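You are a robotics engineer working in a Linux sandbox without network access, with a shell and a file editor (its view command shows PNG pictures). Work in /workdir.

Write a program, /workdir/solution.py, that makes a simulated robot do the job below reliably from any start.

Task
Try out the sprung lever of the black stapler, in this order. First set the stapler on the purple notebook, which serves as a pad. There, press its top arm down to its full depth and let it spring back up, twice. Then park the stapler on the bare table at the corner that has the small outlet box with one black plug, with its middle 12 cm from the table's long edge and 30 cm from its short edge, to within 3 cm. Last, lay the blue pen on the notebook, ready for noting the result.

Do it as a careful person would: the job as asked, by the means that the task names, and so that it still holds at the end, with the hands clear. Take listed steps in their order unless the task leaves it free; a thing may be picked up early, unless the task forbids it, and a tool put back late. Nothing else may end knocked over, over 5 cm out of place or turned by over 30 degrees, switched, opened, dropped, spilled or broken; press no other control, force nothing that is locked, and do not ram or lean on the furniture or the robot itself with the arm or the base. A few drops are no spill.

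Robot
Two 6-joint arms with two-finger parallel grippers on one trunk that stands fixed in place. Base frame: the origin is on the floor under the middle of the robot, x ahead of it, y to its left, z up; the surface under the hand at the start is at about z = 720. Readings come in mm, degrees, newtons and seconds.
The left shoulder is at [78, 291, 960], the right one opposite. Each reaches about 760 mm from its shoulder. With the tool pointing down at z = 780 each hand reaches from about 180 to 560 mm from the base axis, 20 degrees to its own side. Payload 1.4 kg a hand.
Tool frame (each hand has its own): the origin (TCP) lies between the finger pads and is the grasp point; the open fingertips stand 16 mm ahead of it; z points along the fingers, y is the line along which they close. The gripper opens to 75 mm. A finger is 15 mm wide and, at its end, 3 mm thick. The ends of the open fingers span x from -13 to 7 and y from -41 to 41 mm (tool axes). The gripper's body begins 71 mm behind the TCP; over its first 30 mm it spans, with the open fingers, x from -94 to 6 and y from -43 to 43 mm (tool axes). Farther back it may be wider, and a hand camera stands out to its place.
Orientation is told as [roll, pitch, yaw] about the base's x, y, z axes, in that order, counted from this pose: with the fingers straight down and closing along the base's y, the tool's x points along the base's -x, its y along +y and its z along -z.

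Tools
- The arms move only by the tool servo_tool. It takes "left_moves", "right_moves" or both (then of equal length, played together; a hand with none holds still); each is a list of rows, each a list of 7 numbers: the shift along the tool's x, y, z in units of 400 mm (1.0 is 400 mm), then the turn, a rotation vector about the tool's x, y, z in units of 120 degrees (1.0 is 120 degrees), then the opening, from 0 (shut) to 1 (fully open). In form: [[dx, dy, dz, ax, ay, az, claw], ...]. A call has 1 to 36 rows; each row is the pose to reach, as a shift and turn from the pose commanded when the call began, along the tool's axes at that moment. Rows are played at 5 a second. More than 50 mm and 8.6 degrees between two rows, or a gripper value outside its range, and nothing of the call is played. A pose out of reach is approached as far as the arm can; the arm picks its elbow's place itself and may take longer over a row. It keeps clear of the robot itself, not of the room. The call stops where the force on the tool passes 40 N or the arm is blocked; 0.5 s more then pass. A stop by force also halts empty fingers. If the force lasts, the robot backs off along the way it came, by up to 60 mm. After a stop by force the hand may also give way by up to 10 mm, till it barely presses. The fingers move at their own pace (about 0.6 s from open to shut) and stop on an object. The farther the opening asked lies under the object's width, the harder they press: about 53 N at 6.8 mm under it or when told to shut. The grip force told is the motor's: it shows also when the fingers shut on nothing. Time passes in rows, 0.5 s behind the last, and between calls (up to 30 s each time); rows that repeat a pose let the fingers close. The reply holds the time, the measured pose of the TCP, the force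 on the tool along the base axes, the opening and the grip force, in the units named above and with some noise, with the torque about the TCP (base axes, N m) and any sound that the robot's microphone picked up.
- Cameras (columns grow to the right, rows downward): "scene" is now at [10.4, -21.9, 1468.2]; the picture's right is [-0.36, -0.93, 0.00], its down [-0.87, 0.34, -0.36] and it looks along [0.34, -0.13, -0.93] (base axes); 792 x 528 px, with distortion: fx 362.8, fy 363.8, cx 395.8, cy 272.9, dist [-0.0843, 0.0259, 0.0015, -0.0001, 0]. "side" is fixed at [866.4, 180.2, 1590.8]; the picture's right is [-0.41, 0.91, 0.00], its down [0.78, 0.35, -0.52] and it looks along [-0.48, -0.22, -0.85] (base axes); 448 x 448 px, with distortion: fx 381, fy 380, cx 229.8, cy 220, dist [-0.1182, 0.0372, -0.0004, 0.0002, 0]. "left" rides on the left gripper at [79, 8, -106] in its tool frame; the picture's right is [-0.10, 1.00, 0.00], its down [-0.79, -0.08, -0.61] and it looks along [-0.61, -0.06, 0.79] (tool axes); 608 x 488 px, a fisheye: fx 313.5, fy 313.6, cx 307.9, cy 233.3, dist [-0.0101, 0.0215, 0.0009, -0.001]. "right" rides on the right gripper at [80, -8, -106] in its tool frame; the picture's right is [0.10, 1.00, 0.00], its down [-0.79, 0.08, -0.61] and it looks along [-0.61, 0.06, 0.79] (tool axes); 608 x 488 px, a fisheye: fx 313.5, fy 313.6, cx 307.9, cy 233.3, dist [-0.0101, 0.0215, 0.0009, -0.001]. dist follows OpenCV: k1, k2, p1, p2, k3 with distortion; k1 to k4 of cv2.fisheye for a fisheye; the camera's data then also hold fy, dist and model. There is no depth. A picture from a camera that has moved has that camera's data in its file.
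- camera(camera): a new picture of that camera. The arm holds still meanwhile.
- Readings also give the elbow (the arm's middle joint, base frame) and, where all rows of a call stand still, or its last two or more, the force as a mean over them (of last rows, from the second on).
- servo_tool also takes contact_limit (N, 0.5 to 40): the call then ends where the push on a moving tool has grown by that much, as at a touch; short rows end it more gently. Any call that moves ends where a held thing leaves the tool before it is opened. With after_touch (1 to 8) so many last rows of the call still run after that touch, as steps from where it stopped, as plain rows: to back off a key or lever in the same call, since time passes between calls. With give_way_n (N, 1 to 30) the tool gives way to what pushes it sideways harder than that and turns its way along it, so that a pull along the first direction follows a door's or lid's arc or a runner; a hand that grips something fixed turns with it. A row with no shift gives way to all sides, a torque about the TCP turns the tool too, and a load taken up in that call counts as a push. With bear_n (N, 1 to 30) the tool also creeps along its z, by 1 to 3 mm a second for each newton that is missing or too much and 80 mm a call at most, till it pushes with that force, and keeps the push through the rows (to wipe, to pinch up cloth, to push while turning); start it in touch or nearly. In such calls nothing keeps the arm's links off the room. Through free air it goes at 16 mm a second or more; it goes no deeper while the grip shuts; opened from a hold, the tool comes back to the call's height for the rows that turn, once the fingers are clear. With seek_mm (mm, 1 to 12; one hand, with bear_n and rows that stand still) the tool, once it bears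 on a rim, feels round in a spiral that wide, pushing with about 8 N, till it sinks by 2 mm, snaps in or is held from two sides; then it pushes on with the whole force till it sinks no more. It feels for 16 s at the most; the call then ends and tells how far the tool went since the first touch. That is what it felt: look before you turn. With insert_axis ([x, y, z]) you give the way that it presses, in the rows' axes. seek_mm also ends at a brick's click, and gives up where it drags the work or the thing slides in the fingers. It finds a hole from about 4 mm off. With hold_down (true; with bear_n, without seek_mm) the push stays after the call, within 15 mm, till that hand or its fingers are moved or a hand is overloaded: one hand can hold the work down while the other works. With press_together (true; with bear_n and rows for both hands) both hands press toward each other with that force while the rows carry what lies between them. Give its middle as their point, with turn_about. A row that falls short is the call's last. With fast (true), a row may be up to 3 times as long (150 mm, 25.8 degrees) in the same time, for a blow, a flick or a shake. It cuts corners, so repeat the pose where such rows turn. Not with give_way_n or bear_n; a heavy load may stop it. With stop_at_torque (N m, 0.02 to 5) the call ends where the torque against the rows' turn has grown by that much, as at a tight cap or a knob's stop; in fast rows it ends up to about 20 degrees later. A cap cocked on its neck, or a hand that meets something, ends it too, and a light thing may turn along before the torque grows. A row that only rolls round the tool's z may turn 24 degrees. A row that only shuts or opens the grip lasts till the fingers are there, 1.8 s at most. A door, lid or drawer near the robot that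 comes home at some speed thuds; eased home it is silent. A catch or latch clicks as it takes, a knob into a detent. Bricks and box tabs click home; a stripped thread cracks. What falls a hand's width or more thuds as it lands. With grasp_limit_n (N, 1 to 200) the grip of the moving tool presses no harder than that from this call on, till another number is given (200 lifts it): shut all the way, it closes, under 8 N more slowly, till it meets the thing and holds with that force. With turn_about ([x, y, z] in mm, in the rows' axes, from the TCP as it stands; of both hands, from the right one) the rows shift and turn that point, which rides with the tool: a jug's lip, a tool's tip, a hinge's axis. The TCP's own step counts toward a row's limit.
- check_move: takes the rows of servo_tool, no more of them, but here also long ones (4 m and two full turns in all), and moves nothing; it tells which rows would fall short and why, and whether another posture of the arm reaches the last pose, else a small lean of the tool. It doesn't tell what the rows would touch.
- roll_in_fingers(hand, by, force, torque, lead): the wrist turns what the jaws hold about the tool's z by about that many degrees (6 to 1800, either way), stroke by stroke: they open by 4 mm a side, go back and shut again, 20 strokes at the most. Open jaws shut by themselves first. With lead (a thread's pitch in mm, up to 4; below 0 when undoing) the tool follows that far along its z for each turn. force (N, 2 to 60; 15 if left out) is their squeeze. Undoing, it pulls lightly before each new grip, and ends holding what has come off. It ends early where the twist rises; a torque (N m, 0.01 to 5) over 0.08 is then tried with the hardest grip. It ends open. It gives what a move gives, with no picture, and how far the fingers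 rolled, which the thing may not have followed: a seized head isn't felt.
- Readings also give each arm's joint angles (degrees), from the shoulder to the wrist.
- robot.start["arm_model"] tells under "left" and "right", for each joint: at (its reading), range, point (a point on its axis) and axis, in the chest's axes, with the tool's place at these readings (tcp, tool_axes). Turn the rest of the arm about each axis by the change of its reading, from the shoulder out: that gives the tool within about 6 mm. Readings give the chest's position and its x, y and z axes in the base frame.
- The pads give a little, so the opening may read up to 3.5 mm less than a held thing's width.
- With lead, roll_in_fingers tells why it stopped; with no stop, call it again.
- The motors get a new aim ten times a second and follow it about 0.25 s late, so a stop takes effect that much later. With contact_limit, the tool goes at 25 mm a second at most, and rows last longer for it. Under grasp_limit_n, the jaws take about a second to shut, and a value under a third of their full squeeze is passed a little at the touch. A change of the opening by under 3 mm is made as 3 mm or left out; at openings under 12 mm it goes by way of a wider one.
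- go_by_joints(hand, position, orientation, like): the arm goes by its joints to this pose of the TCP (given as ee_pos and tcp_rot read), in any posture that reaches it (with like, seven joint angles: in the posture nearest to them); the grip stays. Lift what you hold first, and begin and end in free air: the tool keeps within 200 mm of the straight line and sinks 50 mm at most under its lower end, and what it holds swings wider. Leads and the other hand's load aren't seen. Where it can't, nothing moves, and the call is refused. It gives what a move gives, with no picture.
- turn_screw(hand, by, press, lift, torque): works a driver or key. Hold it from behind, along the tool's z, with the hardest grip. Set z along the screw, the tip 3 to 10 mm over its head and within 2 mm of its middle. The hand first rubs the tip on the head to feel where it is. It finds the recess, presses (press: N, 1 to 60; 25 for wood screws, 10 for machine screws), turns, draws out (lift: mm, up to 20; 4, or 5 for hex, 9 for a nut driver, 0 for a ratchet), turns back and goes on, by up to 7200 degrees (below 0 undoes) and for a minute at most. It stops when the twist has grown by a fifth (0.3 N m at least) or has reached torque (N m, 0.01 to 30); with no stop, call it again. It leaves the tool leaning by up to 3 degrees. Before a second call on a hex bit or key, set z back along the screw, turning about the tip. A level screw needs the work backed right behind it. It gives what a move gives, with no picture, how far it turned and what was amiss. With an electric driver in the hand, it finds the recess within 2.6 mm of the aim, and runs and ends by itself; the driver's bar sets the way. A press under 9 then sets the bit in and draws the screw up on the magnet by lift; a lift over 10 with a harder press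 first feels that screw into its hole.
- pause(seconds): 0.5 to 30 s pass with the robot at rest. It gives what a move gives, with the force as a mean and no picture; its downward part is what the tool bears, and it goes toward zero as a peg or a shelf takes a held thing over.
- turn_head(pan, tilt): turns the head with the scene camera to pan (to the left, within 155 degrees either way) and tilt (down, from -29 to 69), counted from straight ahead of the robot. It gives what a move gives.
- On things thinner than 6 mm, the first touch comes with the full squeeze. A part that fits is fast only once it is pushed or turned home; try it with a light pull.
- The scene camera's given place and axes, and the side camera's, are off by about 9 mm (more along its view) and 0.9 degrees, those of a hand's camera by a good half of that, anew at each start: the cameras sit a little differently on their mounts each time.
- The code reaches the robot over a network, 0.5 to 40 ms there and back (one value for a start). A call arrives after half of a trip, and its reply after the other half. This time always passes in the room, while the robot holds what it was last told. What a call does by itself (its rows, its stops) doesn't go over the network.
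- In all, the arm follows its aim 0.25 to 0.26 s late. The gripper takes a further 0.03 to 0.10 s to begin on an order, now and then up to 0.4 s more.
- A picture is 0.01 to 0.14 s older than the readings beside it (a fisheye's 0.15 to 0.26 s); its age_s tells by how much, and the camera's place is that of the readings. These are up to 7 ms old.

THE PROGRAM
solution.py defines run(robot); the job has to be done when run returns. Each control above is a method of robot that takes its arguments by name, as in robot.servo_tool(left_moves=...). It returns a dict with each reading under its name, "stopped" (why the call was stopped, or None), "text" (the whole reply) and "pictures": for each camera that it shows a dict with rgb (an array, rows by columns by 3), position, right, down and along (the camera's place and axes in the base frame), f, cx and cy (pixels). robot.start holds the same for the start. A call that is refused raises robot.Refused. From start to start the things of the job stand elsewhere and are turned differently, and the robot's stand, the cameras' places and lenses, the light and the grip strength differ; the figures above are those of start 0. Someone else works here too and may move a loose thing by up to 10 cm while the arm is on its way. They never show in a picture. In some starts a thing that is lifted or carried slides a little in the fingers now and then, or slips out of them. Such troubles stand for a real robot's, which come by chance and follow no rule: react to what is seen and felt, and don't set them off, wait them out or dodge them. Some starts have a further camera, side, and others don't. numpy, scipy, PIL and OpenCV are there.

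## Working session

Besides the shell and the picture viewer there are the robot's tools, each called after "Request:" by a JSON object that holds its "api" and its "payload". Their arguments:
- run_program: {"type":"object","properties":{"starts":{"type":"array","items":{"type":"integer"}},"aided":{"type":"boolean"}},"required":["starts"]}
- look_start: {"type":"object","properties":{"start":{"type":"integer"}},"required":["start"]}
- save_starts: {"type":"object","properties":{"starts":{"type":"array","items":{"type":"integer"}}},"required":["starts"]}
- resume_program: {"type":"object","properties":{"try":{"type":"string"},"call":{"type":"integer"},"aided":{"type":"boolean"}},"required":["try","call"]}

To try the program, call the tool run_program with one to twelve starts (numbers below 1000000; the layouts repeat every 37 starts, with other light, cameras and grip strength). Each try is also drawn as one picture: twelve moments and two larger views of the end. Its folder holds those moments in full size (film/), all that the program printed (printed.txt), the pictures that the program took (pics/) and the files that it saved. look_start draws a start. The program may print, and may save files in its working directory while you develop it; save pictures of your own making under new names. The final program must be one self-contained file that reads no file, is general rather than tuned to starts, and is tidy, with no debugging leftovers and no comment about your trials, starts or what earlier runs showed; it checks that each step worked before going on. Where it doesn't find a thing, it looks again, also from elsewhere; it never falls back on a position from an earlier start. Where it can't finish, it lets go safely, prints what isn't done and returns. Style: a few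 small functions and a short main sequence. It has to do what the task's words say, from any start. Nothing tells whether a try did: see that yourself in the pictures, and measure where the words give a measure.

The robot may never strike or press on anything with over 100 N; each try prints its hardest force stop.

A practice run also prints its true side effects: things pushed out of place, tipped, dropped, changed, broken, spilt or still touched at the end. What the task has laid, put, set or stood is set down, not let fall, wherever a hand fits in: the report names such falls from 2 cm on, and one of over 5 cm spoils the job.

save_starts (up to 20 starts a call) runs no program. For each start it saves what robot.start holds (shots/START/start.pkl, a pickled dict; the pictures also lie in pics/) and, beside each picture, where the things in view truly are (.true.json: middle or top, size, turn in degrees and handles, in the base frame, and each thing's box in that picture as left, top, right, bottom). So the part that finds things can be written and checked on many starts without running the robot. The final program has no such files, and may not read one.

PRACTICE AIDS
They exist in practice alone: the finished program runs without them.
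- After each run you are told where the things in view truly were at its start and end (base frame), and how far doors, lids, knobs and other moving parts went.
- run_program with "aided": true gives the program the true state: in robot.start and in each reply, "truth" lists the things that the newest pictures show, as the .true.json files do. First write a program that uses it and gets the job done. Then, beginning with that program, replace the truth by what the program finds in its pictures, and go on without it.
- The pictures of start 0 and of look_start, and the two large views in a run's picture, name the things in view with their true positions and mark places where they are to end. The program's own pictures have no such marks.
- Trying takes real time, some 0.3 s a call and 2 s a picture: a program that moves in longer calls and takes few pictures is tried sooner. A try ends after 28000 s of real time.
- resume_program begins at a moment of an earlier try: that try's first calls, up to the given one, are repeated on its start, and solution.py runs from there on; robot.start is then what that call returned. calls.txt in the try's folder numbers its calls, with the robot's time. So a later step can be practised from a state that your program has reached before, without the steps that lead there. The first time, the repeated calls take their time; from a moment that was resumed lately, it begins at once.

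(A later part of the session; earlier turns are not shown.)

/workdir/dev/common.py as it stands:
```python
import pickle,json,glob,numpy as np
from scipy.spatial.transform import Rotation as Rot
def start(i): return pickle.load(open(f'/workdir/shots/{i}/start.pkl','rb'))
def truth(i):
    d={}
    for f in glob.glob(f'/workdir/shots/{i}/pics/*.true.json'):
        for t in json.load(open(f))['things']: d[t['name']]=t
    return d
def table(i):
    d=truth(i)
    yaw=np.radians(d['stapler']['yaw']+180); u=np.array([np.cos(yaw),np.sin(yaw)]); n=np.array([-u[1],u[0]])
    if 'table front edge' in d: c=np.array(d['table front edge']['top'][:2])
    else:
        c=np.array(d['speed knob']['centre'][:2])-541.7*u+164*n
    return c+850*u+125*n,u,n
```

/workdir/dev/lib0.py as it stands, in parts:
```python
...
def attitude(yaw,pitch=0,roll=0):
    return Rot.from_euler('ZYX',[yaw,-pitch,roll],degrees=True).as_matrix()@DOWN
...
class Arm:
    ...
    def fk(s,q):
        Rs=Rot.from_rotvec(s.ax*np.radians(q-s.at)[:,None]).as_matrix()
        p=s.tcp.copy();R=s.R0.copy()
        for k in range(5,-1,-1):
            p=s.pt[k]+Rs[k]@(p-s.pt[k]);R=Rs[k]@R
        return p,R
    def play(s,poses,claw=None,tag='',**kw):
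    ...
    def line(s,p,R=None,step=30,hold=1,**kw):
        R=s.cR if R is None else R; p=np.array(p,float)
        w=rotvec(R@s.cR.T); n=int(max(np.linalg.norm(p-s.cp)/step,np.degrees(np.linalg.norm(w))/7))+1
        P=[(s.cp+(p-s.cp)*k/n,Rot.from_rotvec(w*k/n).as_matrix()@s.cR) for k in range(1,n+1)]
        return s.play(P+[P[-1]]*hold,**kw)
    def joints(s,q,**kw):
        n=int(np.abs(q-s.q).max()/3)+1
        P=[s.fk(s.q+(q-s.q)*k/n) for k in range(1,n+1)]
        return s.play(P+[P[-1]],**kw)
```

```bash
cd /workdir; ls -R runs/005_start0 | head -40; cat runs/005_start0/calls.txt | cut -c1-200; cat > dev/vis0.py <<'E'
import numpy as np, cv2
def project(c,P):
    P=np.asarray(P,float); d=P-c['position']
    x,y,z=d@c['right'],d@c['down'],d@c['along']; k=c['dist']
    if c['model']=='fisheye':
        r=np.hypot(x,y)+1e-9; t=np.arctan2(r,z); t2=t*t
        s=t*(1+t2*(k[0]+t2*(k[1]+t2*(k[2]+t2*k[3]))))/r; u,v=x*s,y*s
    else:
        z=np.maximum(z,1e-3); x,y=x/z,y/z; r2=np.minimum(x*x+y*y,3); s=1+r2*(k[0]+r2*(k[1]+r2*k[4]))
        u=x*s+2*k[2]*x*y+k[3]*(r2+2*x*x); v=y*s+k[2]*(r2+2*y*y)+2*k[3]*x*y
    return np.stack([c['cx']+c['f']*u,c['cy']+c['fy']*v],-1)
def top(c,z=720,x=(100,950),y=(-550,650),s=1.):
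    X,Y=np.meshgrid(np.arange(x[1],x[0],-s),np.arange(y[1],y[0],-s),indexing='ij')
    uv=project(c,np.stack([X,Y,np.full_like(X,z)],-1)).astype(np.float32)
    return cv2.remap(c['rgb'],uv[...,0],uv[...,1],cv2.INTER_CUBIC)
E
cd dev; python3 - <<'E'
from common import *; from vis0 import *
V=pickle.load(open('../runs/005_start0/views.pkl','rb'))
a=np.hstack([V['scene']['rgb'],V['scene2']['rgb']])
t=top(V['scene']); C,u,n=table(0)
def px(p): return (int(650-p[1]),int(950-p[0]))
cv2.line(t,px(C),px(C-900*u),(0,255,0),1); cv2.line(t,px(C),px(C-900*n),(0,255,0),1)
for k in ['pen','stapler','notebook']: cv2.circle(t,px(truth(0)[k]['centre']),3,(0,255,0),-1)
t=np.hstack([t,np.zeros((850,1584-1200,3),np.uint8)])
cv2.imwrite('/tmp/m.png',np.vstack([a,t])[:,:,::-1])
E
```

```text
runs/005_start0:
calls.txt
film
film.png
pics
printed.txt
solution.py
views.pkl

runs/005_start0/film:
00_0s.png
01_0s.png
02_6s.png
03_6s.png
04_11s.png
05_11s.png
06_12s.png
07_12s.png
08_13s.png
09_13s.png
10_13s.png
11_13s.png

runs/005_start0/pics:
000_left.json
000_left.png
000_right.json
000_right.png
000_scene.json
000_scene.png
000_side.json
000_side.png
006_scene.json
006_scene.png
008_scene.json
008_scene.png
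1 5.6 s servo_tool
2 10.7 s servo_tool
3 12.0 s turn_head
4 12.0 s camera
5 13.1 s turn_head
6 13.1 s camera
```

View /tmp/m.png

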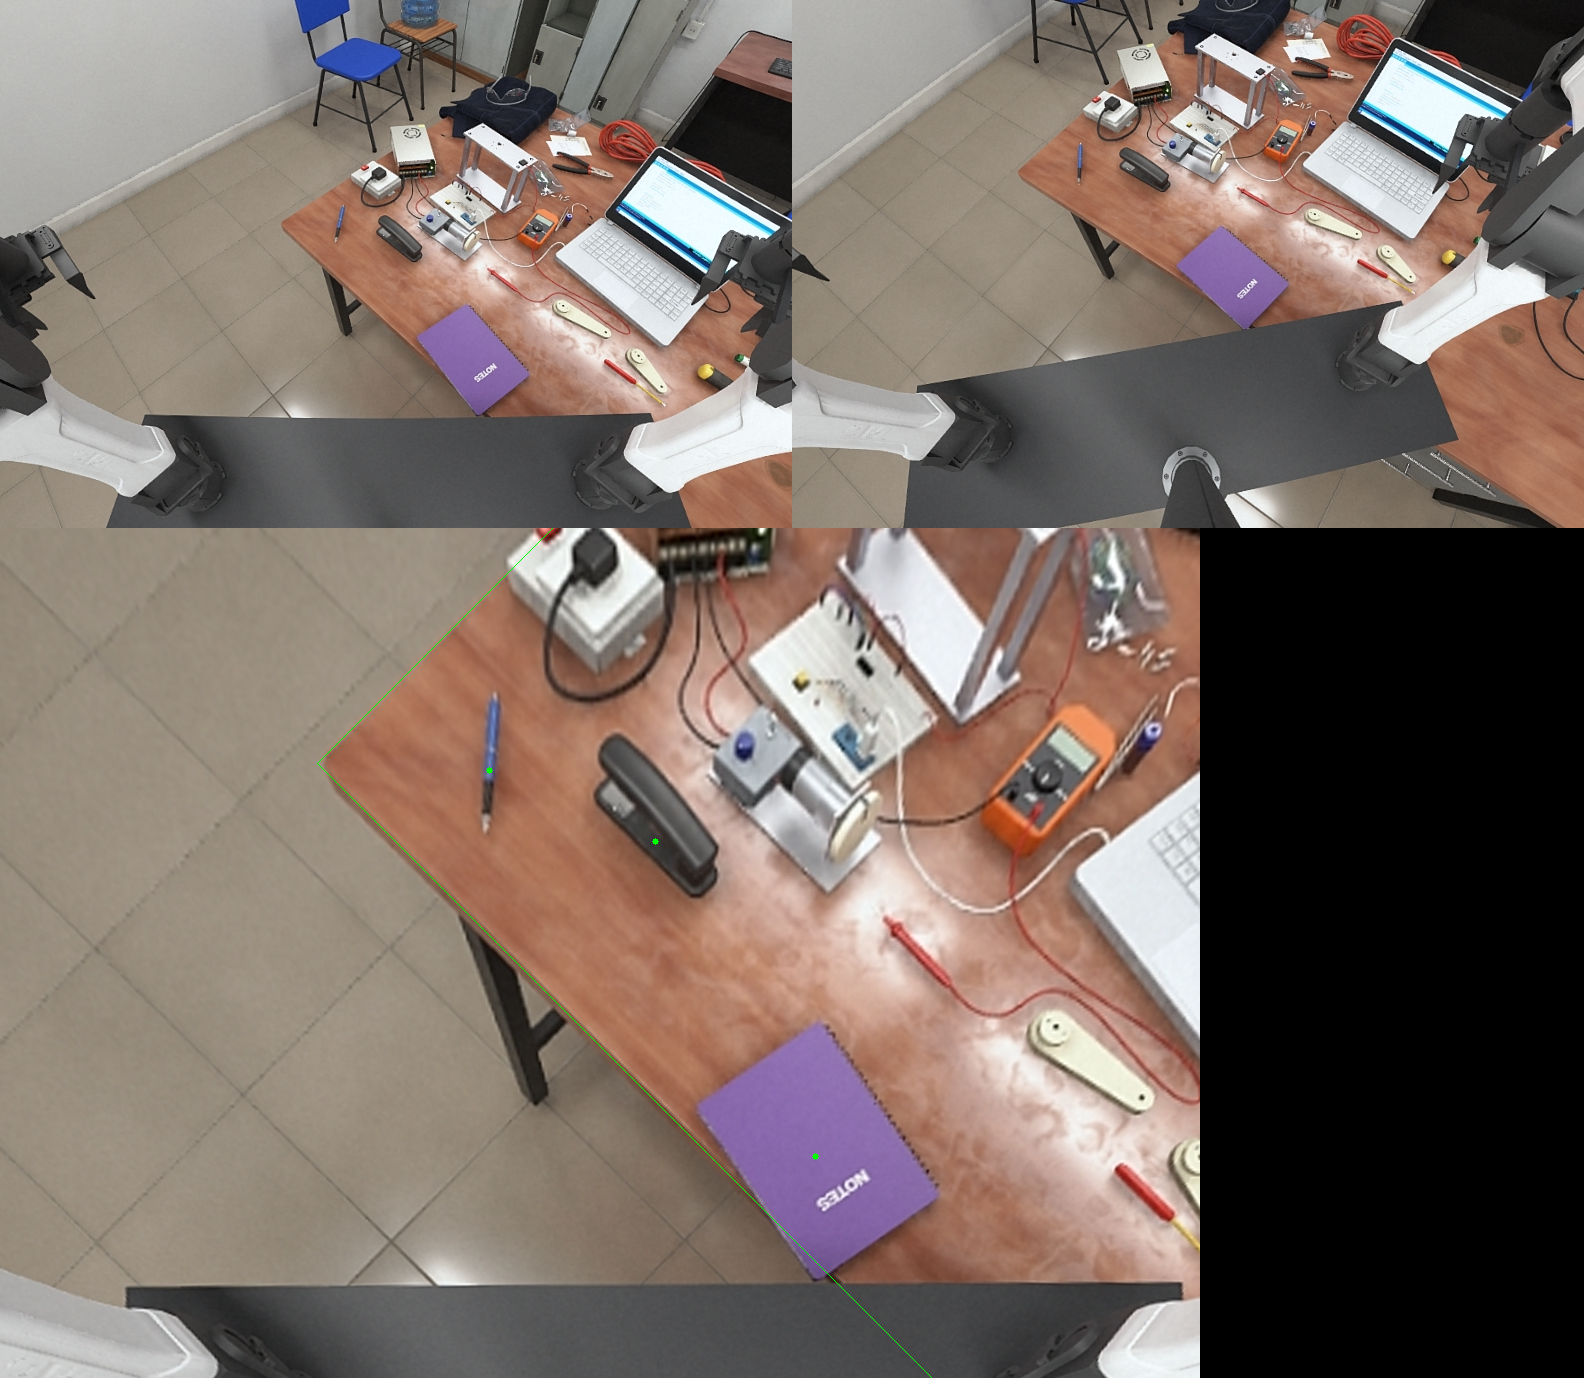

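```bash
cd /workdir; cat dev/lib0.py > solution.py; cat >> solution.py <<'E'
def run(robot):
    out={}
    T={t['name']:t for t in (robot.start['truth']['things'] if isinstance(robot.start['truth'],dict) else robot.start['truth'])}
    L,R=Arm(robot,'left'),Arm(robot,'right')
    def snap(n,cams=('right',)):
        for c in cams:
            r=robot.camera(camera=c); out[n+'_'+c]=r['pictures'][c]; out[n+'_'+c]['truth']=r.get('truth'); out[n+'_'+c]['tool']=(R.p,R.R,R.gap)
        pickle.dump(out,open('views.pkl','wb'))
    L.joints(np.array([-45,10,88,70,90,0.]))
    robot.turn_head(pan=0,tilt=58)
    s=np.array(T['stapler']['centre']); nb=np.array(T['notebook']['centre'])
    A=attitude(45,30)
    R.line([*(s[:2]-20),860],A,tag='high'); snap('high')
    R.line([*s[:2],810],A,tag='hover'); snap('hover',('right','scene','side'))
    R.line([*s[:2],748],A,step=10,tag='down'); snap('down',('right','side'))
    R.play([(R.cp,R.cR)]*5,claw=0,tag='shut'); snap('shut')
    R.line([*s[:2],790],A,step=10,tag='lift'); snap('lift',('right','side'))
    R.line([*nb[:2],790],A,step=25,tag='carry'); snap('carry',('right','side','scene'))
    for k in range(14):
        R.line(R.cp-[0,0,3],A,tag='lower')
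    snap('set',('right','side'))
    R.play([(R.cp,R.cR)]*5,claw=1,tag='open')
    R.line([*nb[:2],850],A,step=15,tag='up'); snap('up',('right','side','scene'))
E
```

```text
(no output)
```

Request:
{"api": "run_program", "payload": {"starts": [1], "aided": true}}

```text
start 1: the program ran to its end; ended at 37 s after 41 calls; force stops 0; side effects: none; picture: runs/006_start1/film.png
truly, at the start (base frame, mm): stapler middle [473.0, 22.0, 736.0], turned -135.0 degrees; notebook middle [288.0, -191.0, 726.0], turned 135.0 degrees; stapler arm middle [472.0, 21.0, 761.0], turned to -0.0 degrees (shut 0.0, open 9.0); table front edge top [166.0, -392.0, 720.0], turned -135.0 degrees; pen middle [686.0, 204.0, 725.0], turned 24.0 degrees; test probe middle [491.0, -293.0, 726.0], turned -135.0 degrees; printed wheel middle [580.0, -229.0, 760.0], turned to 0.0 degrees (shut 0.0, open 360.0); motor test rig middle [631.0, -178.0, 751.0], turned -135.0 degrees; speed knob middle [665.0, -125.0, 752.0], turned to 0.0 degrees (shut 0.0, open 270.0); USB cable middle [590.0, -347.0, 735.0]; USB plug middle [672.0, -244.0, 752.0], turned -141.0 degrees; long link middle [373.0, -472.0, 728.0], turned -127.0 degrees; red meter lead middle [442.0, -463.0, 726.0]; black meter lead middle [693.0, -212.0, 732.0]
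truly, at the end (base frame, mm): stapler middle [279.0, -188.0, 749.0], turned -134.0 degrees; notebook middle [289.0, -191.0, 726.0], turned 135.0 degrees; stapler arm middle [278.0, -189.0, 774.0], turned to -0.0 degrees (shut 0.0, open 9.0); table front edge top [166.0, -392.0, 720.0], turned -135.0 degrees; pen middle [686.0, 204.0, 725.0], turned 24.0 degrees; test probe middle [491.0, -293.0, 726.0], turned -135.0 degrees; printed wheel middle [580.0, -229.0, 760.0], turned to 0.0 degrees (shut 0.0, open 360.0); long link middle [373.0, -472.0, 728.0], turned -127.0 degrees; red meter lead middle [442.0, -463.0, 726.0]; USB cable middle [590.0, -347.0, 735.0]; insulated screwdriver middle [220.0, -549.0, 726.0], turned 135.0 degrees; motor test rig middle [631.0, -178.0, 751.0], turned -135.0 degrees; speed knob middle [665.0, -125.0, 752.0], turned to 0.0 degrees (shut 0.0, open 270.0); USB plug middle [672.0, -244.0, 752.0], turned -141.0 degrees; short link middle [246.0, -587.0, 728.0], turned -155.0 degrees; black meter lead middle [693.0, -212.0, 732.0]
truly, parts that move: stapler arm turns from 0 (shut) to 9 (open) degrees: -0 at the start, -0 to 9 on the way, -0 at the end; printed wheel turns from 0 (shut) to 360 (open) degrees: 0 at the start, 0 to 0 on the way, 0 at the end; speed knob turns from 0 (shut) to 270 (open) degrees: 0 at the start, 0 to 0 on the way, 0 at the end; test button slides from 0 (shut) to 2 (open) mm: -0 at the start, -0 to -0 on the way, -0 at the end; direction switch turns from -25 (shut) to 25 (open) degrees: -0 at the start, -0 to -0 on the way, -0 at the end
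.2 155.9  -3.7  79.3 -19.7] 
lower right t=20.7 cmd [ 288. -191.  787.] err [-7.3 -1.1  0.2] [-0.8  1.3 -0.2] F [-0.7  1.  -0.7] gap 35.4 50.4 q [ 22.2   1.2 156.2  -3.9  79.2 -19.9] 
lower right t=21.7 cmd [ 288. -191.  784.] err [-7.5 -1.3 -0.8] [-0.8  1.3 -0.2] F [-1.7  0.9  2.3] gap 35.4 51.1 q [ 22.2   2.4 156.6  -5.5  79.2 -19.9] 
lower right t=22.6 cmd [ 288. -191.  781.] err [-6.8 -1.2 -1.3] [-0.9  1.4 -0.2] F [-1.4  1.   0.1] gap 35.4 50.6 q [ 22.1   3.6 156.7  -6.7  79.1 -20. ] 
lower right t=23.5 cmd [ 288. -191.  778.] err [-6.  -0.8 -1. ] [-0.8  1.3 -0.2] F [-0.4  1.2  0.2] gap 35.4 50.5 q [ 22.1   4.5 156.8  -7.8  79.1 -20. ] 
lower right t=24.4 cmd [ 288. -191.  775.] err [-6.3 -1.2 -1.8] [-0.8  1.3 -0.2] F [ 1.3  0.8 -0.9] gap 35.4 50.1 q [ 22.1   5.6 157.1  -9.2  79.1 -20. ] 
lower right t=25.3 cmd [ 288. -191.  772.] err [-5.9 -0.8 -2.5] [-0.8  1.3 -0.2] F [-1.2  1.5  0. ] gap 35.4 51.0 q [ 22.1   6.9 157.2 -10.6  79.1 -20.1] 
lower right t=26.3 cmd [ 288. -191.  769.] err [-6.4 -1.4 -1.5] [-0.8  1.3 -0.1] F [-1.2  0.3  2.8] gap 35.4 51.2 q [ 22.    7.4 157.6 -11.4  79.1 -20.2] 
lower right t=27.2 cmd [ 288. -191.  766.] err [-5.6 -1.  -0.4] [-0.5  1.3 -0.2] F [-1.6  0.7  4.4] gap 35.4 50.3 q [ 21.8   8.2 157.6 -12.3  78.7 -20.2] 
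lower right t=28.1 cmd [ 288. -191.  763.] err [-5.1 -0.7  1.1] [-0.3  1.3 -0.1] F [-2.2  1.1  5.6] gap 35.4 50.7 q [ 21.7   8.7 157.7 -13.1  78.5 -20.2] 
lower right t=29.0 cmd [ 288. -191.  760.] err [-4.8 -0.2  2. ] [-0.2  1.2 -0.1] F [-2.   0.2  6. ] gap 35.4 50.6 q [ 21.7   9.5 157.7 -14.   78.4 -20.2] 
lower right t=29.9 cmd [ 288. -191.  757.] err [-3.9  0.1  2.5] [ 0.   1.  -0.1] F [-2.2  0.2  7.1] gap 35.4 50.3 q [ 21.6  10.4 157.9 -15.4  78.3 -20.2] 
lower right t=30.8 cmd [ 288. -191.  754.] err [-3.6  0.8  2.2] [ 0.1  1.  -0.1] F [-2.5 -0.1  8.4] gap 35.4 50.7 q [ 21.6  11.6 158.  -16.7  78.2 -20.2] 
lower right t=31.8 cmd [ 288. -191.  751.] err [-2.9  0.9  2.6] [ 0.3  0.8 -0.1] F [-2.9  0.1  8. ] gap 35.4 50.6 q [ 21.6  12.6 158.2 -18.1  78.1 -20.2] 
lower right t=32.7 cmd [ 288. -191.  748.] err [-2.4  1.2  5.5] [ 0.4  0.6 -0. ] F [-8.8 -3.6 21.4] gap 35.4 50.5 q [ 21.6  12.7 158.3 -18.7  78.1 -20.2] 
open right t=34.4 cmd [ 288. -191.  748.] err [-3.2  0.3 -0.5] [0.  0.9 0. ] F [-0.5 -0.5  1. ] gap 74.9 0.0 q [ 21.6  14.6 158.3 -20.1  78.3 -20.4] 
up right t=36.5 cmd [ 288. -191.  850.] err [-3.1 -0.3 -5.7] [-0.2  0.5  0. ] F [ 0.  -1.3 -2.8] gap 74.9 0.1 q [ 21.6 -11.6 149.6  14.6  78.4 -20.6]
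```

```bash
cd /workdir; head -7 runs/006_start1/printed.txt; cd dev; python3 - <<'E'
from common import *; from vis0 import *
V=pickle.load(open('../runs/006_start1/views.pkl','rb'))
ims=[]
for k in ['high_right','hover_right','down_right','shut_right','carry_right','up_right']:
    ims.append(V[k]['rgb'])
row=[]
for k,p in [('down_side',(473,22,790)),('set_side',(288,-191,790)),('hover_scene',(450,0,850))]:
    c=V[k]; uv=project(c,np.array(p,float))
    row.append(cv2.resize(cv2.getRectSubPix(c['rgb'],(203,163),tuple(uv)),(608,488),interpolation=cv2.INTER_CUBIC))
cv2.imwrite('/tmp/m.png',np.vstack([np.hstack(ims[:3]),np.hstack(ims[3:]),np.hstack(row)])[:,:,::-1])
for k,v in V.items():
    t=v['truth']; t=t['things'] if isinstance(t,dict) else t
    print(k,[(a['centre'],a.get('yaw'),a.get('tilt'),a.get('now')) for a in t if a['name'].startswith('stapler')],v['tool'][0])
E
```

```text
 left t=6.0 cmd [ 288.9  528.9 1001.2] err [ 3.1 -2.  -1.8] [-0.3  0.4  0. ] F [2.8 1.  0.1] gap 74.9 0.1 q [-44.3  10.6  87.7  70.2  90.2   0.7] 
high right t=9.5 cmd [453.   2. 860.] err [-2.6 -2.6  2. ] [-0.4  0.2 -0.6] F [-3.6 -3.5  0. ] gap 74.9 0.1 q [36.9 35.6 87.2 27.8 86.4 -6.7] 
hover right t=10.7 cmd [473.  22. 810.] err [-0.5 -4.7  3.7] [-0.5  0.2 -0.6] F [-4.5 -3.3  1.4] gap 74.9 0.0 q [37.  45.7 81.4 23.6 86.5 -6.5] 
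down right t=12.9 cmd [473.  22. 748.] err [3.2 0.5 8.5] [ 0.2 -0.6 -0.5] F [ 1.4 -0.3  1.5] gap 74.9 0.1 q [37.2 52.5 83.6 13.5 86.5 -6.4] 
shut right t=14.8 cmd [473.  22. 748.] err [3.1 0.9 7.5] [ 0.4 -0.7 -0.5] F [-0.5 -1.4  2.2] gap 35.4 51.0 q [37.2 52.5 83.9 13.  86.5 -6.4] 
lift right t=16.6 cmd [473.  22. 790.] err [-10.2 -10.2 -21.9] [-2.1  2.6 -0.4] F [-0.2 -0.1 -4.1] gap 35.4 50.5 q [37.1 50.3 83.5 19.8 86.3 -6.5] 
carry right t=19.7 cmd [ 288. -191.  790.] err [-6.2  0.  -1.5] [-0.8  1.2 -0.3] F [ 3.4  3.5 -4.1] gap 35.4 50.6 q [ 22.4   1.2 155.9  -3.7  79.3 -19.7] 
high_right [([473.0, 22.0, 736.0], -135.0, 0, None), ([472.0, 21.0, 761.0], None, None, -0.0)] [ 4.504e+02 -6.000e-01  8.620e+02]
hover_right [([473.0, 22.0, 736.0], -135.0, 0, None), ([472.0, 21.0, 761.0], None, None, -0.0)] [472.5  17.3 813.7]
hover_scene [([473.0, 22.0, 736.0], -135.0, 0, None), ([472.0, 21.0, 761.0], None, None, -0.0)] [472.5  17.3 813.7]
hover_side [([473.0, 22.0, 736.0], -135.0, 0, None), ([472.0, 21.0, 761.0], None, None, -0.0)] [472.5  17.3 813.7]
down_right [([473.0, 22.0, 736.0], -135.0, 0, None), ([472.0, 21.0, 761.0], None, None, -0.0)] [476.2  22.5 756.5]
down_side [([473.0, 22.0, 736.0], -135.0, 0, None), ([472.0, 21.0, 761.0], None, None, -0.0)] [476.2  22.5 756.5]
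shut_right [([473.0, 22.0, 736.0], -135.0, 0, None), ([472.0, 21.0, 761.0], None, None, -0.0)] [476.1  22.9 755.5]
lift_right [([457.0, 11.0, 747.0], -135.0, 4, None), ([458.0, 11.0, 772.0], None, None, -0.0)] [462.8  11.8 768.1]
lift_side [([457.0, 11.0, 747.0], -135.0, 4, None), ([458.0, 11.0, 772.0], None, None, -0.0)] [462.8  11.8 768.1]
carry_right [([278.0, -186.0, 771.0], -135.0, 1, None), ([277.0, -188.0, 796.0], None, None, -0.0)] [ 281.8 -191.   788.5]
carry_side [([278.0, -186.0, 771.0], -135.0, 1, None), ([277.0, -188.0, 796.0], None, None, -0.0)] [ 281.8 -191.   788.5]
carry_scene [([278.0, -186.0, 771.0], -135.0, 1, None), ([277.0, -188.0, 796.0], None, None, -0.0)] [ 281.8 -191.   788.5]
set_right [([279.0, -188.0, 749.0], -134.0, 0, None), ([280.0, -187.0, 765.0], None, None, 9.0)] [ 285.6 -189.8  753.5]
set_side [([279.0, -188.0, 749.0], -134.0, 0, None), ([280.0, -187.0, 765.0], None, None, 9.0)] [ 285.6 -189.8  753.5]
up_right [([279.0, -188.0, 749.0], -134.0, 0, None), ([278.0, -189.0, 774.0], None, None, -0.0)] [ 284.9 -191.3  844.3]
up_side [([279.0, -188.0, 749.0], -134.0, 0, None), ([278.0, -189.0, 774.0], None, None, -0.0)] [ 284.9 -191.3  844.3]
up_scene [([279.0, -188.0, 749.0], -134.0, 0, None), ([278.0, -189.0, 774.0], None, None, -0.0)] [ 284.9 -191.3  844.3]
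```

View /tmp/m.png

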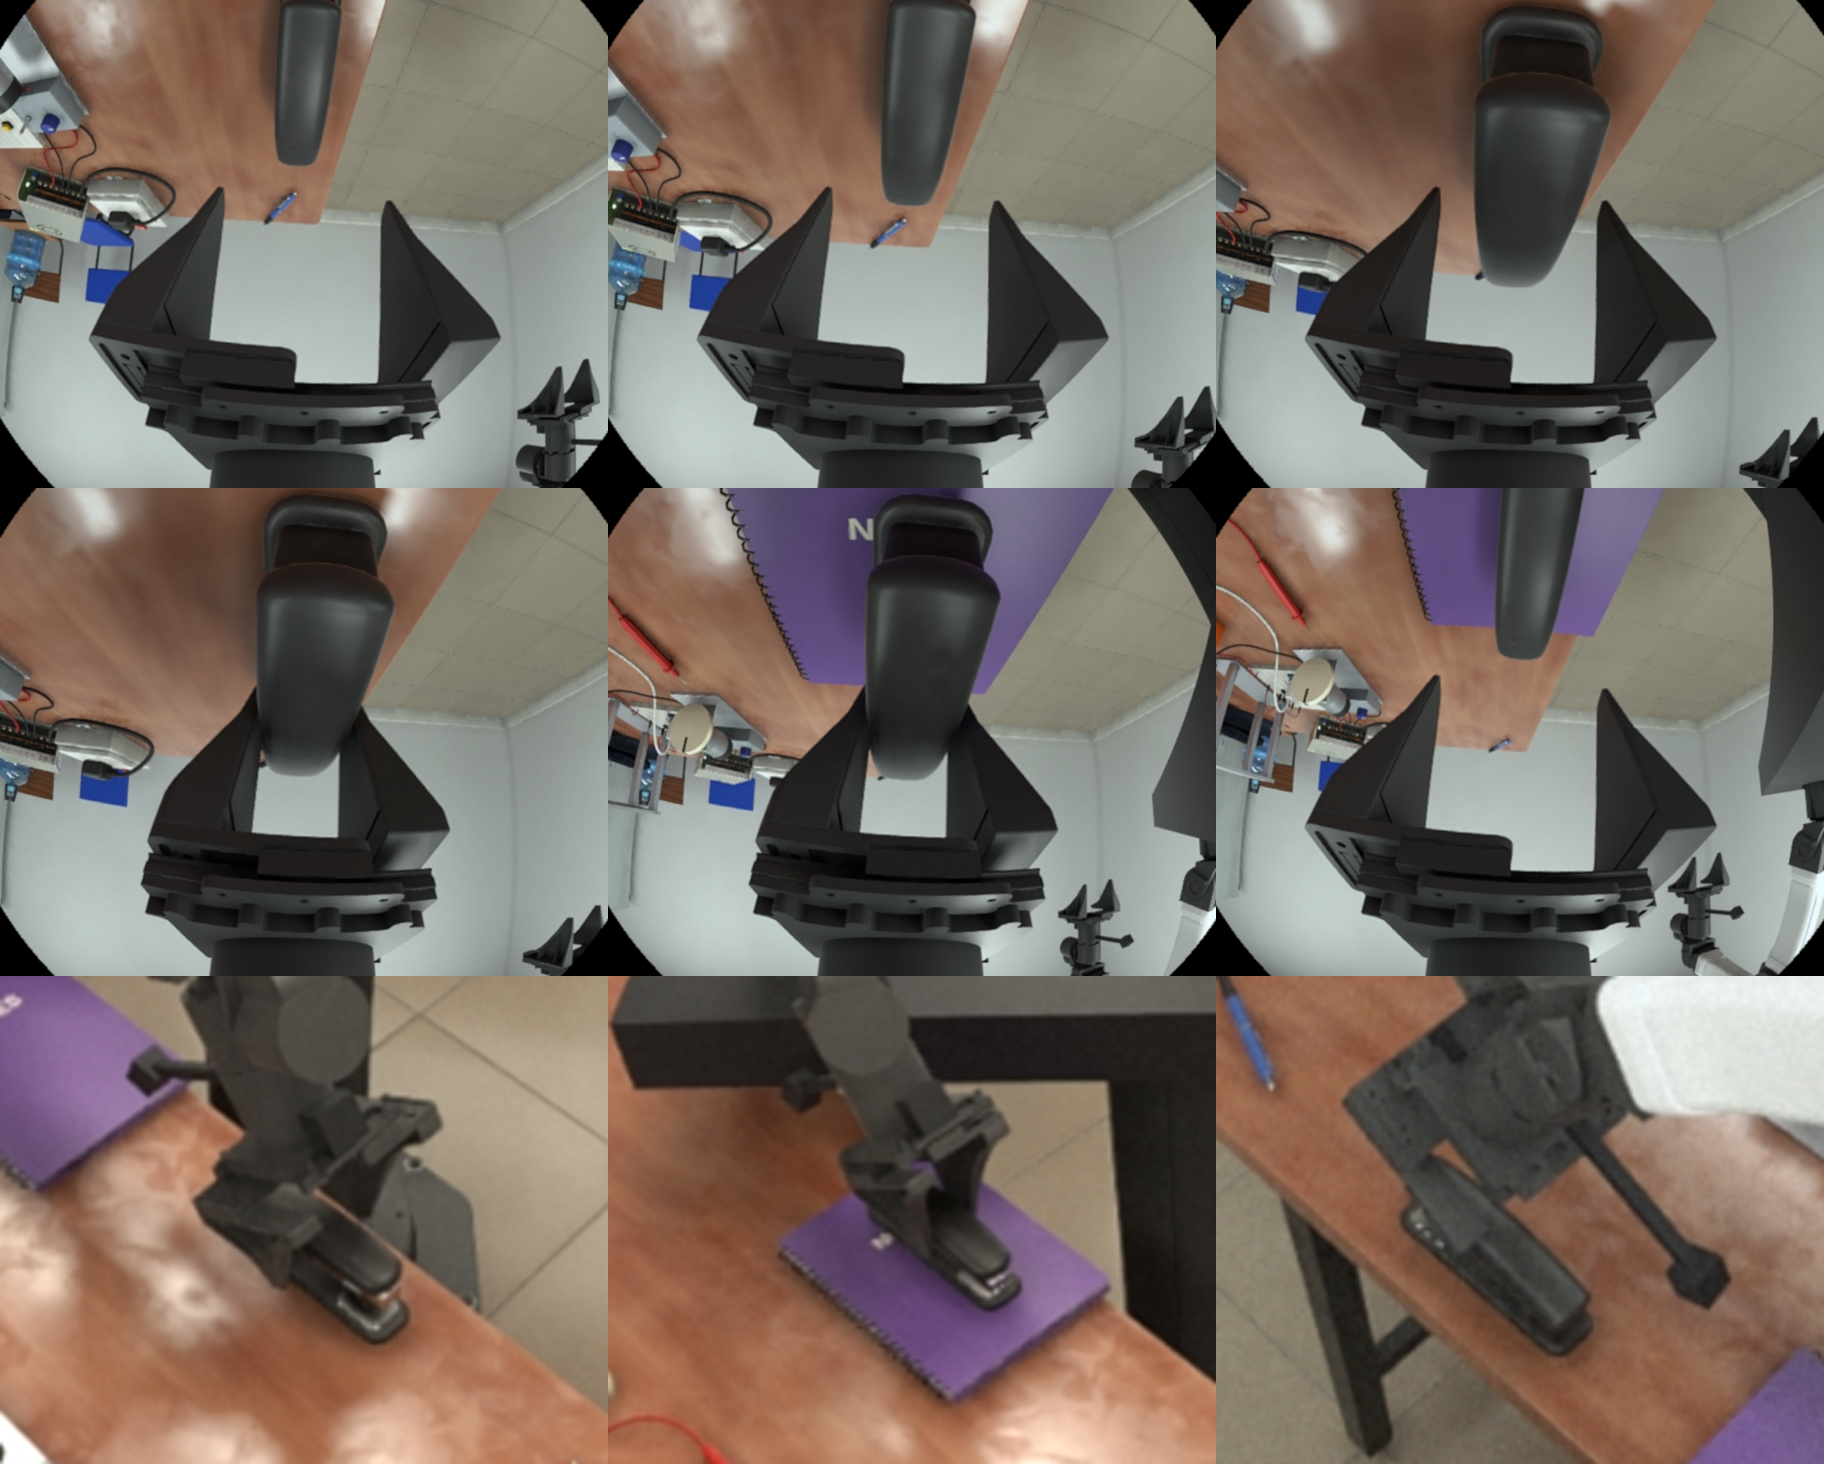

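```bash
cd /workdir; cat dev/lib0.py > solution.py; cat >> solution.py <<'E'
import io,contextlib
def run(robot):
    L,R=Arm(robot,'left'),Arm(robot,'right')
    with contextlib.redirect_stdout(io.StringIO()):
        for a in (L,R): a.joints(np.array([-45,10,88,70,90,0.]))
    robot.turn_head(pan=0,tilt=58)
    out={'scene':robot.camera(camera='scene')['pictures']['scene']}
    log=[]
    for a in (L,R):
        qc=None
        for base in ([20,25,110,10,90,0.],[25,65,45,30,90,0.]):
            base=np.array(base)
            with contextlib.redirect_stdout(io.StringIO()): a.joints(base)
            qc=base
            for d in (4,3,1,.5,-1,-2,-2,-3,-.5,3,4):
                qn=qc+d*np.array([1,-1,-1,1,1,1])
                n=int(abs(d)/1)+1
                with contextlib.redirect_stdout(io.StringIO()): a.play([a.fk(qc+(qn-qc)*k/n) for k in range(1,n+1)]+[a.fk(qn)])
                qc=qn; log.append((a.name,d,qc,a.q,a.F))
        with contextlib.redirect_stdout(io.StringIO()): a.joints(np.array([-45,10,88,70,90,0.]))
    out['log']=log
    pickle.dump(out,open('views.pkl','wb'))
E
```

```text
(no output)
```

Request:
{"api": "run_program", "payload": {"starts": [2,3]}}

```text
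start 2: the program ran to its end; ended at 104 s after 54 calls; force stops 0; side effects: none; picture: runs/007_start2/film.png
truly, at the start (base frame, mm): stapler middle [515.0, -132.0, 736.0], turned -135.0 degrees; notebook middle [286.0, -287.0, 726.0], turned -67.0 degrees; stapler arm middle [514.0, -133.0, 761.0], turned to -0.0 degrees (shut 0.0, open 9.0); table front edge top [131.0, -428.0, 720.0], turned -135.0 degrees; pen middle [586.0, 56.0, 725.0], turned 132.0 degrees; test probe middle [456.0, -328.0, 726.0], turned -135.0 degrees; printed wheel middle [545.0, -264.0, 760.0], turned to 0.0 degrees (shut 0.0, open 360.0); USB cable middle [554.0, -383.0, 735.0]; motor test rig middle [595.0, -214.0, 751.0], turned -135.0 degrees; long link middle [337.0, -507.0, 728.0], turned -127.0 degrees; red meter lead middle [406.0, -498.0, 726.0]; USB plug middle [637.0, -279.0, 752.0], turned -141.0 degrees; speed knob middle [630.0, -160.0, 752.0], turned to 0.0 degrees (shut 0.0, open 270.0); direction switch middle [646.0, -187.0, 756.0], turned to -0.0 degrees (shut -25.0, open 25.0); black meter lead middle [657.0, -247.0, 732.0]; meter dial middle [597.0, -450.0, 755.0], turned to 0.0 degrees (shut 0.0, open 270.0)
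truly, at the end (base frame, mm): stapler middle [515.0, -132.0, 736.0], turned -135.0 degrees; notebook middle [286.0, -287.0, 726.0], turned -67.0 degrees; stapler arm middle [514.0, -133.0, 761.0], turned to -0.0 degrees (shut 0.0, open 9.0); table front edge top [131.0, -428.0, 720.0], turned -135.0 degrees; pen middle [586.0, 56.0, 725.0], turned 132.0 degrees; long link middle [337.0, -507.0, 728.0], turned -127.0 degrees; insulated screwdriver middle [185.0, -584.0, 726.0], turned 135.0 degrees; red meter lead middle [406.0, -498.0, 726.0]; short link middle [210.0, -622.0, 728.0], turned -155.0 degrees; space bar middle [464.0, -633.0, 739.0], slid to -0.0 (shut 0.0, open 2.0); laptop middle [458.0, -672.0, 729.0], turned -142.0 degrees; enter key middle [373.0, -748.0, 739.0], slid to -0.0 (shut 0.0, open 2.0); test probe middle [456.0, -328.0, 726.0], turned -135.0 degrees; circuit board middle [92.0, -714.0, 726.0], turned -130.0 degrees; USB cable middle [554.0, -383.0, 735.0]; meter dial middle [597.0, -450.0, 755.0], turned to 0.0 degrees (shut 0.0, open 270.0)
truly, parts that move: stapler arm turns from 0 (shut) to 9 (open) degrees: -0 at the start, -0 to -0 on the way, -0 at the end; printed wheel turns from 0 (shut) to 360 (open) degrees: 0 at the start, 0 to 0 on the way, 0 at the end; speed knob turns from 0 (shut) to 270 (open) degrees: 0 at the start, 0 to 0 on the way, 0 at the end; direction switch turns from -25 (shut) to 25 (open) degrees: -0 at the start, -0 to -0 on the way, -0 at the end; meter dial turns from 0 (shut) to 270 (open) degrees: 0 at the start, 0 to 0 on the way, 0 at the end; space bar slides from 0 (shut) to 2 (open) mm: -0 at the start, -0 to -0 on the way, -0 at the end; enter key slides from 0 (shut) to 2 (open) mm: -0 at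 the start, -0 to -0 on the way, -0 at the end; left outlet box switch turns from -10 (shut) to 10 (open) degrees: 10 at the start, 10 to 10 on the way, 10 at the end

start 3: the program ran to its end; ended at 104 s after 54 calls; force stops 0; side effects: none; picture: runs/007_start3/film.png
truly, at the start (base frame, mm): stapler middle [549.0, 76.0, 736.0], turned -135.0 degrees; notebook middle [345.0, -90.0, 726.0], turned 30.0 degrees; stapler arm middle [548.0, 75.0, 761.0], turned to -0.0 degrees (shut 0.0, open 9.0); table front edge top [166.0, -322.0, 720.0], turned -135.0 degrees; pen middle [613.0, 231.0, 725.0], turned -130.0 degrees; test probe middle [491.0, -222.0, 726.0], turned -135.0 degrees; printed wheel middle [580.0, -158.0, 760.0], turned to 0.0 degrees (shut 0.0, open 360.0); motor test rig middle [631.0, -107.0, 751.0], turned -135.0 degrees; speed knob middle [665.0, -54.0, 752.0], turned to 0.0 degrees (shut 0.0, open 270.0); USB cable middle [590.0, -276.0, 735.0]; long link middle [373.0, -401.0, 728.0], turned -127.0 degrees; USB plug middle [672.0, -173.0, 752.0], turned -141.0 degrees; red meter lead middle [442.0, -392.0, 726.0]; black meter lead middle [693.0, -141.0, 732.0]
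truly, at the end (base frame, mm): stapler middle [549.0, 76.0, 736.0], turned -135.0 degrees; notebook middle [345.0, -90.0, 726.0], turned 30.0 degrees; stapler arm middle [548.0, 75.0, 761.0], turned to -0.0 degrees (shut 0.0, open 9.0); table front edge top [166.0, -322.0, 720.0], turned -135.0 degrees; pen middle [613.0, 231.0, 725.0], turned -130.0 degrees; short link middle [246.0, -516.0, 728.0], turned -155.0 degrees; insulated screwdriver middle [220.0, -478.0, 726.0], turned 135.0 degrees; enter key middle [409.0, -642.0, 739.0], slid to -0.0 (shut 0.0, open 2.0); long link middle [373.0, -401.0, 728.0], turned -127.0 degrees; circuit board middle [127.0, -608.0, 726.0], turned -130.0 degrees; cross screwdriver middle [177.0, -714.0, 735.0], turned -131.0 degrees; space bar middle [500.0, -527.0, 739.0], slid to -0.0 (shut 0.0, open 2.0); laptop middle [493.0, -565.0, 729.0], turned -142.0 degrees; red meter lead middle [442.0, -392.0, 726.0]; solder dispenser middle [255.0, -770.0, 729.0], turned 145.0 degrees; laptop lid middle [585.0, -685.0, 847.0], turned to 112.1 degrees (shut 0.0, open 130.0)
truly, parts that move: stapler arm turns from 0 (shut) to 9 (open) degrees: -0 at the start, -0 to -0 on the way, -0 at the end; printed wheel turns from 0 (shut) to 360 (open) degrees: 0 at the start, 0 to 0 on the way, 0 at the end; speed knob turns from 0 (shut) to 270 (open) degrees: 0 at the start, 0 to 0 on the way, 0 at the end; enter key slides from 0 (shut) to 2 (open) mm: -0 at the start, -0 to -0 on the way, -0 at the end; space bar slides from 0 (shut) to 2 (open) mm: -0 at the start, -0 to -0 on the way, -0 at the end; laptop lid turns from 0 (shut) to 130 (open) degrees: 112.1 at the start, 112.1 to 112.1 on the way, 112.1 at the end; heat dial turns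 from 0 (shut) to 270 (open) degrees: 0 at the start, 0 to 0 on the way, 0 at the end; meter dial turns from 0 (shut) to 270 (open) degrees: 0 at the start, 0 to 0 on the way, 0 at the end
```

```bash
cd /workdir/dev; python3 - <<'E'
from common import *
np.set_printoptions(precision=1,suppress=True,linewidth=160,formatter={'float':lambda v:f'{v:5.1f}'})
A=pickle.load(open('../runs/007_start2/views.pkl','rb'))['log'];B=pickle.load(open('../runs/007_start3/views.pkl','rb'))['log']
for a,b in zip(A,B):
    if a[0]=='left' and a[2][1]<45: continue
    print(a[0][0],f'{a[1]:4}',a[2]-a[3],a[4],'|',b[2]-b[3],b[4])
E
```

```text
l    4 [  0.2  -1.2  -0.4   0.1   0.4   0.2] [ -0.4   0.8  -2.4] | [  0.3  -1.4   0.0   0.1   0.5   0.3] [  2.5  -0.8  -1.9]
l    3 [  0.2  -1.6   0.3  -0.1   0.4   0.4] [  1.2  -0.8  -1.7] | [  0.2  -0.7  -1.0   1.0   0.5   0.4] [  5.1  -3.4  -0.8]
l    1 [  0.3  -0.8   0.2  -0.3   0.4   0.3] [ -3.4   2.8  -1.4] | [  0.1  -0.9  -0.9   0.6   0.3   0.5] [  0.3   0.8  -1.7]
l  0.5 [  0.3  -0.8  -0.7   0.4   0.4   0.3] [ 10.3  -6.5   1.5] | [  0.2  -0.9  -1.0   0.8   0.3   0.5] [  1.3  -0.6  -1.3]
l   -1 [ -0.2   0.3  -0.4  -0.1   0.0  -0.2] [ -0.5  -0.6   0.2] | [ -0.3   0.1  -0.5   0.2  -0.4  -0.4] [ -3.4   1.2  -1.5]
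l   -2 [ -0.3   0.9   0.4  -0.4  -0.4  -0.2] [ -0.7  -0.3   1.6] | [ -0.2   0.9  -0.5   0.2  -0.5  -0.4] [ -1.1  -0.1   0.6]
l   -2 [ -0.2   0.7   0.3  -0.3  -0.2  -0.2] [  5.7  -3.5   1.9] | [ -0.2   0.7   0.1  -0.1  -0.3  -0.2] [  2.3  -1.9   1.7]
l   -3 [  0.0   0.1   0.6  -0.4   0.0  -0.1] [-13.5   5.6   0.3] | [ -0.2   0.7   0.0  -0.1  -0.5  -0.4] [  1.0  -0.5   2.7]
l -0.5 [ -0.2   0.4   0.4  -0.1  -0.3  -0.3] [ -8.5   2.9   0.2] | [ -0.3   1.0  -0.6   0.3  -0.5  -0.3] [ -5.2   2.0   0.3]
l    3 [  0.1  -1.6   0.3  -0.3   0.2   0.0] [  2.6  -1.6  -1.7] | [  0.1  -1.0  -0.2   0.0   0.3   0.3] [ -2.6   1.7  -2.4]
l    4 [  0.2  -0.5  -1.0   0.6   0.4   0.3] [  7.5  -4.8   1.5] | [  0.2  -1.5   0.2   0.1   0.3   0.4] [  7.5  -4.6  -2.0]
r    4 [  0.4  -0.7  -0.5   0.2   0.3   0.5] [  1.5  -1.2  -1.6] | [  0.2  -0.6  -0.4   0.2   0.4   0.3] [  1.9  -0.8  -1.2]
r    3 [  0.4  -0.9  -0.1   0.1   0.4   0.4] [  4.0   1.4  -1.4] | [  0.1  -0.5  -0.6   0.4   0.1   0.2] [  0.0  -1.7  -2.2]
r    1 [  0.3  -1.0  -0.3   0.1   0.2   0.3] [  1.6   0.2  -2.9] | [  0.3  -0.8  -0.4   0.2   0.5   0.2] [  0.1  -1.2  -3.3]
r  0.5 [  0.3  -0.7  -0.5   0.4   0.6   0.4] [  1.0   0.6  -1.2] | [  0.2  -0.8  -0.3   0.1   0.3   0.3] [  0.8  -0.3  -2.5]
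r   -1 [ -0.3   0.2   0.4  -0.2  -0.3  -0.3] [  0.5   0.9  -0.1] | [ -0.3   0.1   0.2  -0.3  -0.1  -0.2] [  1.1   3.1   1.3]
r   -2 [ -0.2   0.5  -0.1  -0.3  -0.3  -0.1] [ -2.6  -0.7   0.3] | [ -0.1   0.6   0.2  -0.3  -0.1  -0.3] [ -2.3  -0.6  -0.3]
r   -2 [ -0.3   0.5   0.5  -0.5  -0.5  -0.1] [  0.1   1.3   2.3] | [ -0.2   0.6   0.3  -0.4  -0.3  -0.3] [ -1.5   0.1   0.8]
r   -3 [ -0.3   0.6   0.4  -0.5  -0.2  -0.3] [  3.3   2.8   1.0] | [ -0.2   0.8   0.1  -0.2  -0.4  -0.5] [ -0.1   0.5   1.3]
r -0.5 [ -0.3   0.7   0.5  -0.6  -0.1  -0.2] [  0.0   1.1   2.1] | [ -0.3   0.6   0.1  -0.2  -0.6  -0.4] [  0.0   0.2   1.8]
r    3 [  0.2  -0.8  -0.3   0.1   0.2   0.2] [  0.9  -0.7  -1.7] | [  0.3  -0.8  -0.2   0.1   0.4   0.4] [ -0.3  -1.2  -2.9]
r    4 [  0.3  -0.8  -0.5   0.3   0.3   0.2] [  0.7   0.6  -2.0] | [  0.4  -0.7  -0.3   0.3   0.5   0.4] [  2.6   0.4  -1.2]
r    4 [  0.3  -1.1  -0.1  -0.1   0.3   0.3] [  2.0   1.3  -0.9] | [  0.3  -1.2  -0.3   0.2   0.4   0.6] [  0.5  -0.5  -0.9]
r    3 [  0.1  -0.8  -0.6   0.3   0.2   0.3] [  8.5   5.0   0.8] | [  0.3  -0.9  -0.8   0.7   0.4   0.4] [ -2.8  -2.4  -2.0]
r    1 [  0.3  -0.8  -0.7   0.3   0.3   0.3] [ -6.3  -5.5  -2.6] | [  0.3  -0.9  -0.6   0.3   0.4   0.4] [  0.2  -0.7  -2.3]
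r  0.5 [  0.1  -0.4  -0.5   0.5   0.1   0.2] [  6.0   3.6   1.3] | [  0.2  -0.7  -0.5   0.4   0.3   0.3] [  1.3  -0.5  -0.6]
r   -1 [ -0.4   0.1   0.1   0.0  -0.3  -0.1] [  2.5   2.7   1.2] | [ -0.3   0.3  -0.7   0.5  -0.4  -0.5] [  3.3   2.9   0.8]
r   -2 [ -0.2   1.0  -0.4   0.2  -0.1  -0.3] [ -1.5  -1.1   1.1] | [ -0.2   0.5   0.5  -0.7  -0.2  -0.4] [ -3.7  -1.7   0.8]
r   -2 [ -0.2   1.3  -1.0   0.6  -0.3  -0.1] [ -0.5  -0.2   1.2] | [ -0.2   0.9  -0.1  -0.2  -0.2  -0.2] [ -2.2  -0.3   1.0]
r   -3 [ -0.2   1.2  -0.5   0.0  -0.5  -0.3] [  0.7   0.8   1.4] | [ -0.2   1.1  -0.5   0.0  -0.3  -0.2] [ -2.8  -0.6   1.6]
r -0.5 [ -0.3   1.1  -0.6   0.2  -0.6  -0.1] [  0.7   0.8   1.3] | [ -0.2   1.1  -0.2  -0.1  -0.4  -0.1] [ -0.1  -0.8   1.3]
r    3 [  0.2  -1.1   0.4  -0.4   0.2   0.3] [ 11.8   5.9  -0.2] | [  0.2  -0.9  -0.4   0.1   0.1   0.2] [ -0.4  -0.6  -2.5]
r    4 [  0.2  -0.5  -0.9   0.3   0.2   0.4] [  9.0   5.0   0.5] | [  0.2  -0.6  -0.9   0.6   0.2   0.2] [ -2.0  -1.1  -2.5]
```

```bash
cd /workdir; cat dev/lib0.py > solution.py; cat >> solution.py <<'E'
import io,contextlib
def run(robot):
    out={}
    T={t['name']:t for t in (robot.start['truth']['things'] if isinstance(robot.start['truth'],dict) else robot.start['truth'])}
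    L,R=Arm(robot,'left'),Arm(robot,'right')
    def snap(n,a,cams):
        for c in cams:
            r=robot.camera(camera=c); out[n+'_'+c]=r['pictures'][c]; out[n+'_'+c]['tool']=(a.p,a.R,a.gap)
        pickle.dump(out,open('views.pkl','wb'))
    with contextlib.redirect_stdout(io.StringIO()):
        R.joints(np.array([-45,10,88,70,90,0.]))
        s=np.array(T['stapler']['centre'],float); pen=np.array(T['pen']['centre'],float)
        A=attitude(-45,42); d=np.array([.707,-.707,0])
        L.line([*(s-d*70)[:2],880],A); L.line([*(s-d*70)[:2],790],A); snap('side',L,['left'])
        L.line([*(s-d*45)[:2],755],A,step=8); snap('side2',L,['left'])
        L.line([*(s-d*70)[:2],880],A)
        A=attitude(-10,35)
        L.line([*(pen-[50,0,0])[:2],850],A); L.line([*(pen-[50,0,0])[:2],790],A); snap('pen',L,['left'])
        L.play([(L.cp,L.cR)]*4,claw=.5); snap('half',L,['left'])
        L.play([(L.cp,L.cR)]*4,claw=0); snap('shut',L,['left'])
        L.line([380,120,900],attitude(-45,20),claw=1)
        R.line([400,-330,960],attitude(0,20)); R.line([380,-60,900],attitude(90,45)); snap('other',R,['right'])
        L.line([380,200,900],attitude(0,0)); snap('other2',R,['right'])
        R.line([380,-300,900],attitude(0,0))
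    for z in (760,800,840,880,920,960):
      for x in (300,280,260,240,220):
        p=np.array([x,-150,z]); rows=[[*(R.cR.T@(np.array([400,-150,z])-R.cp)/400),0,0,0,1],[*(R.cR.T@(p-R.cp)/400),0,0,0,1]]
        t=robot.check_move(right_moves=[[float(v) for v in r] for r in rows])['text']
        if 'short' in t: print(x,z,t[:160]); break
E
```

```text
(no output)
```

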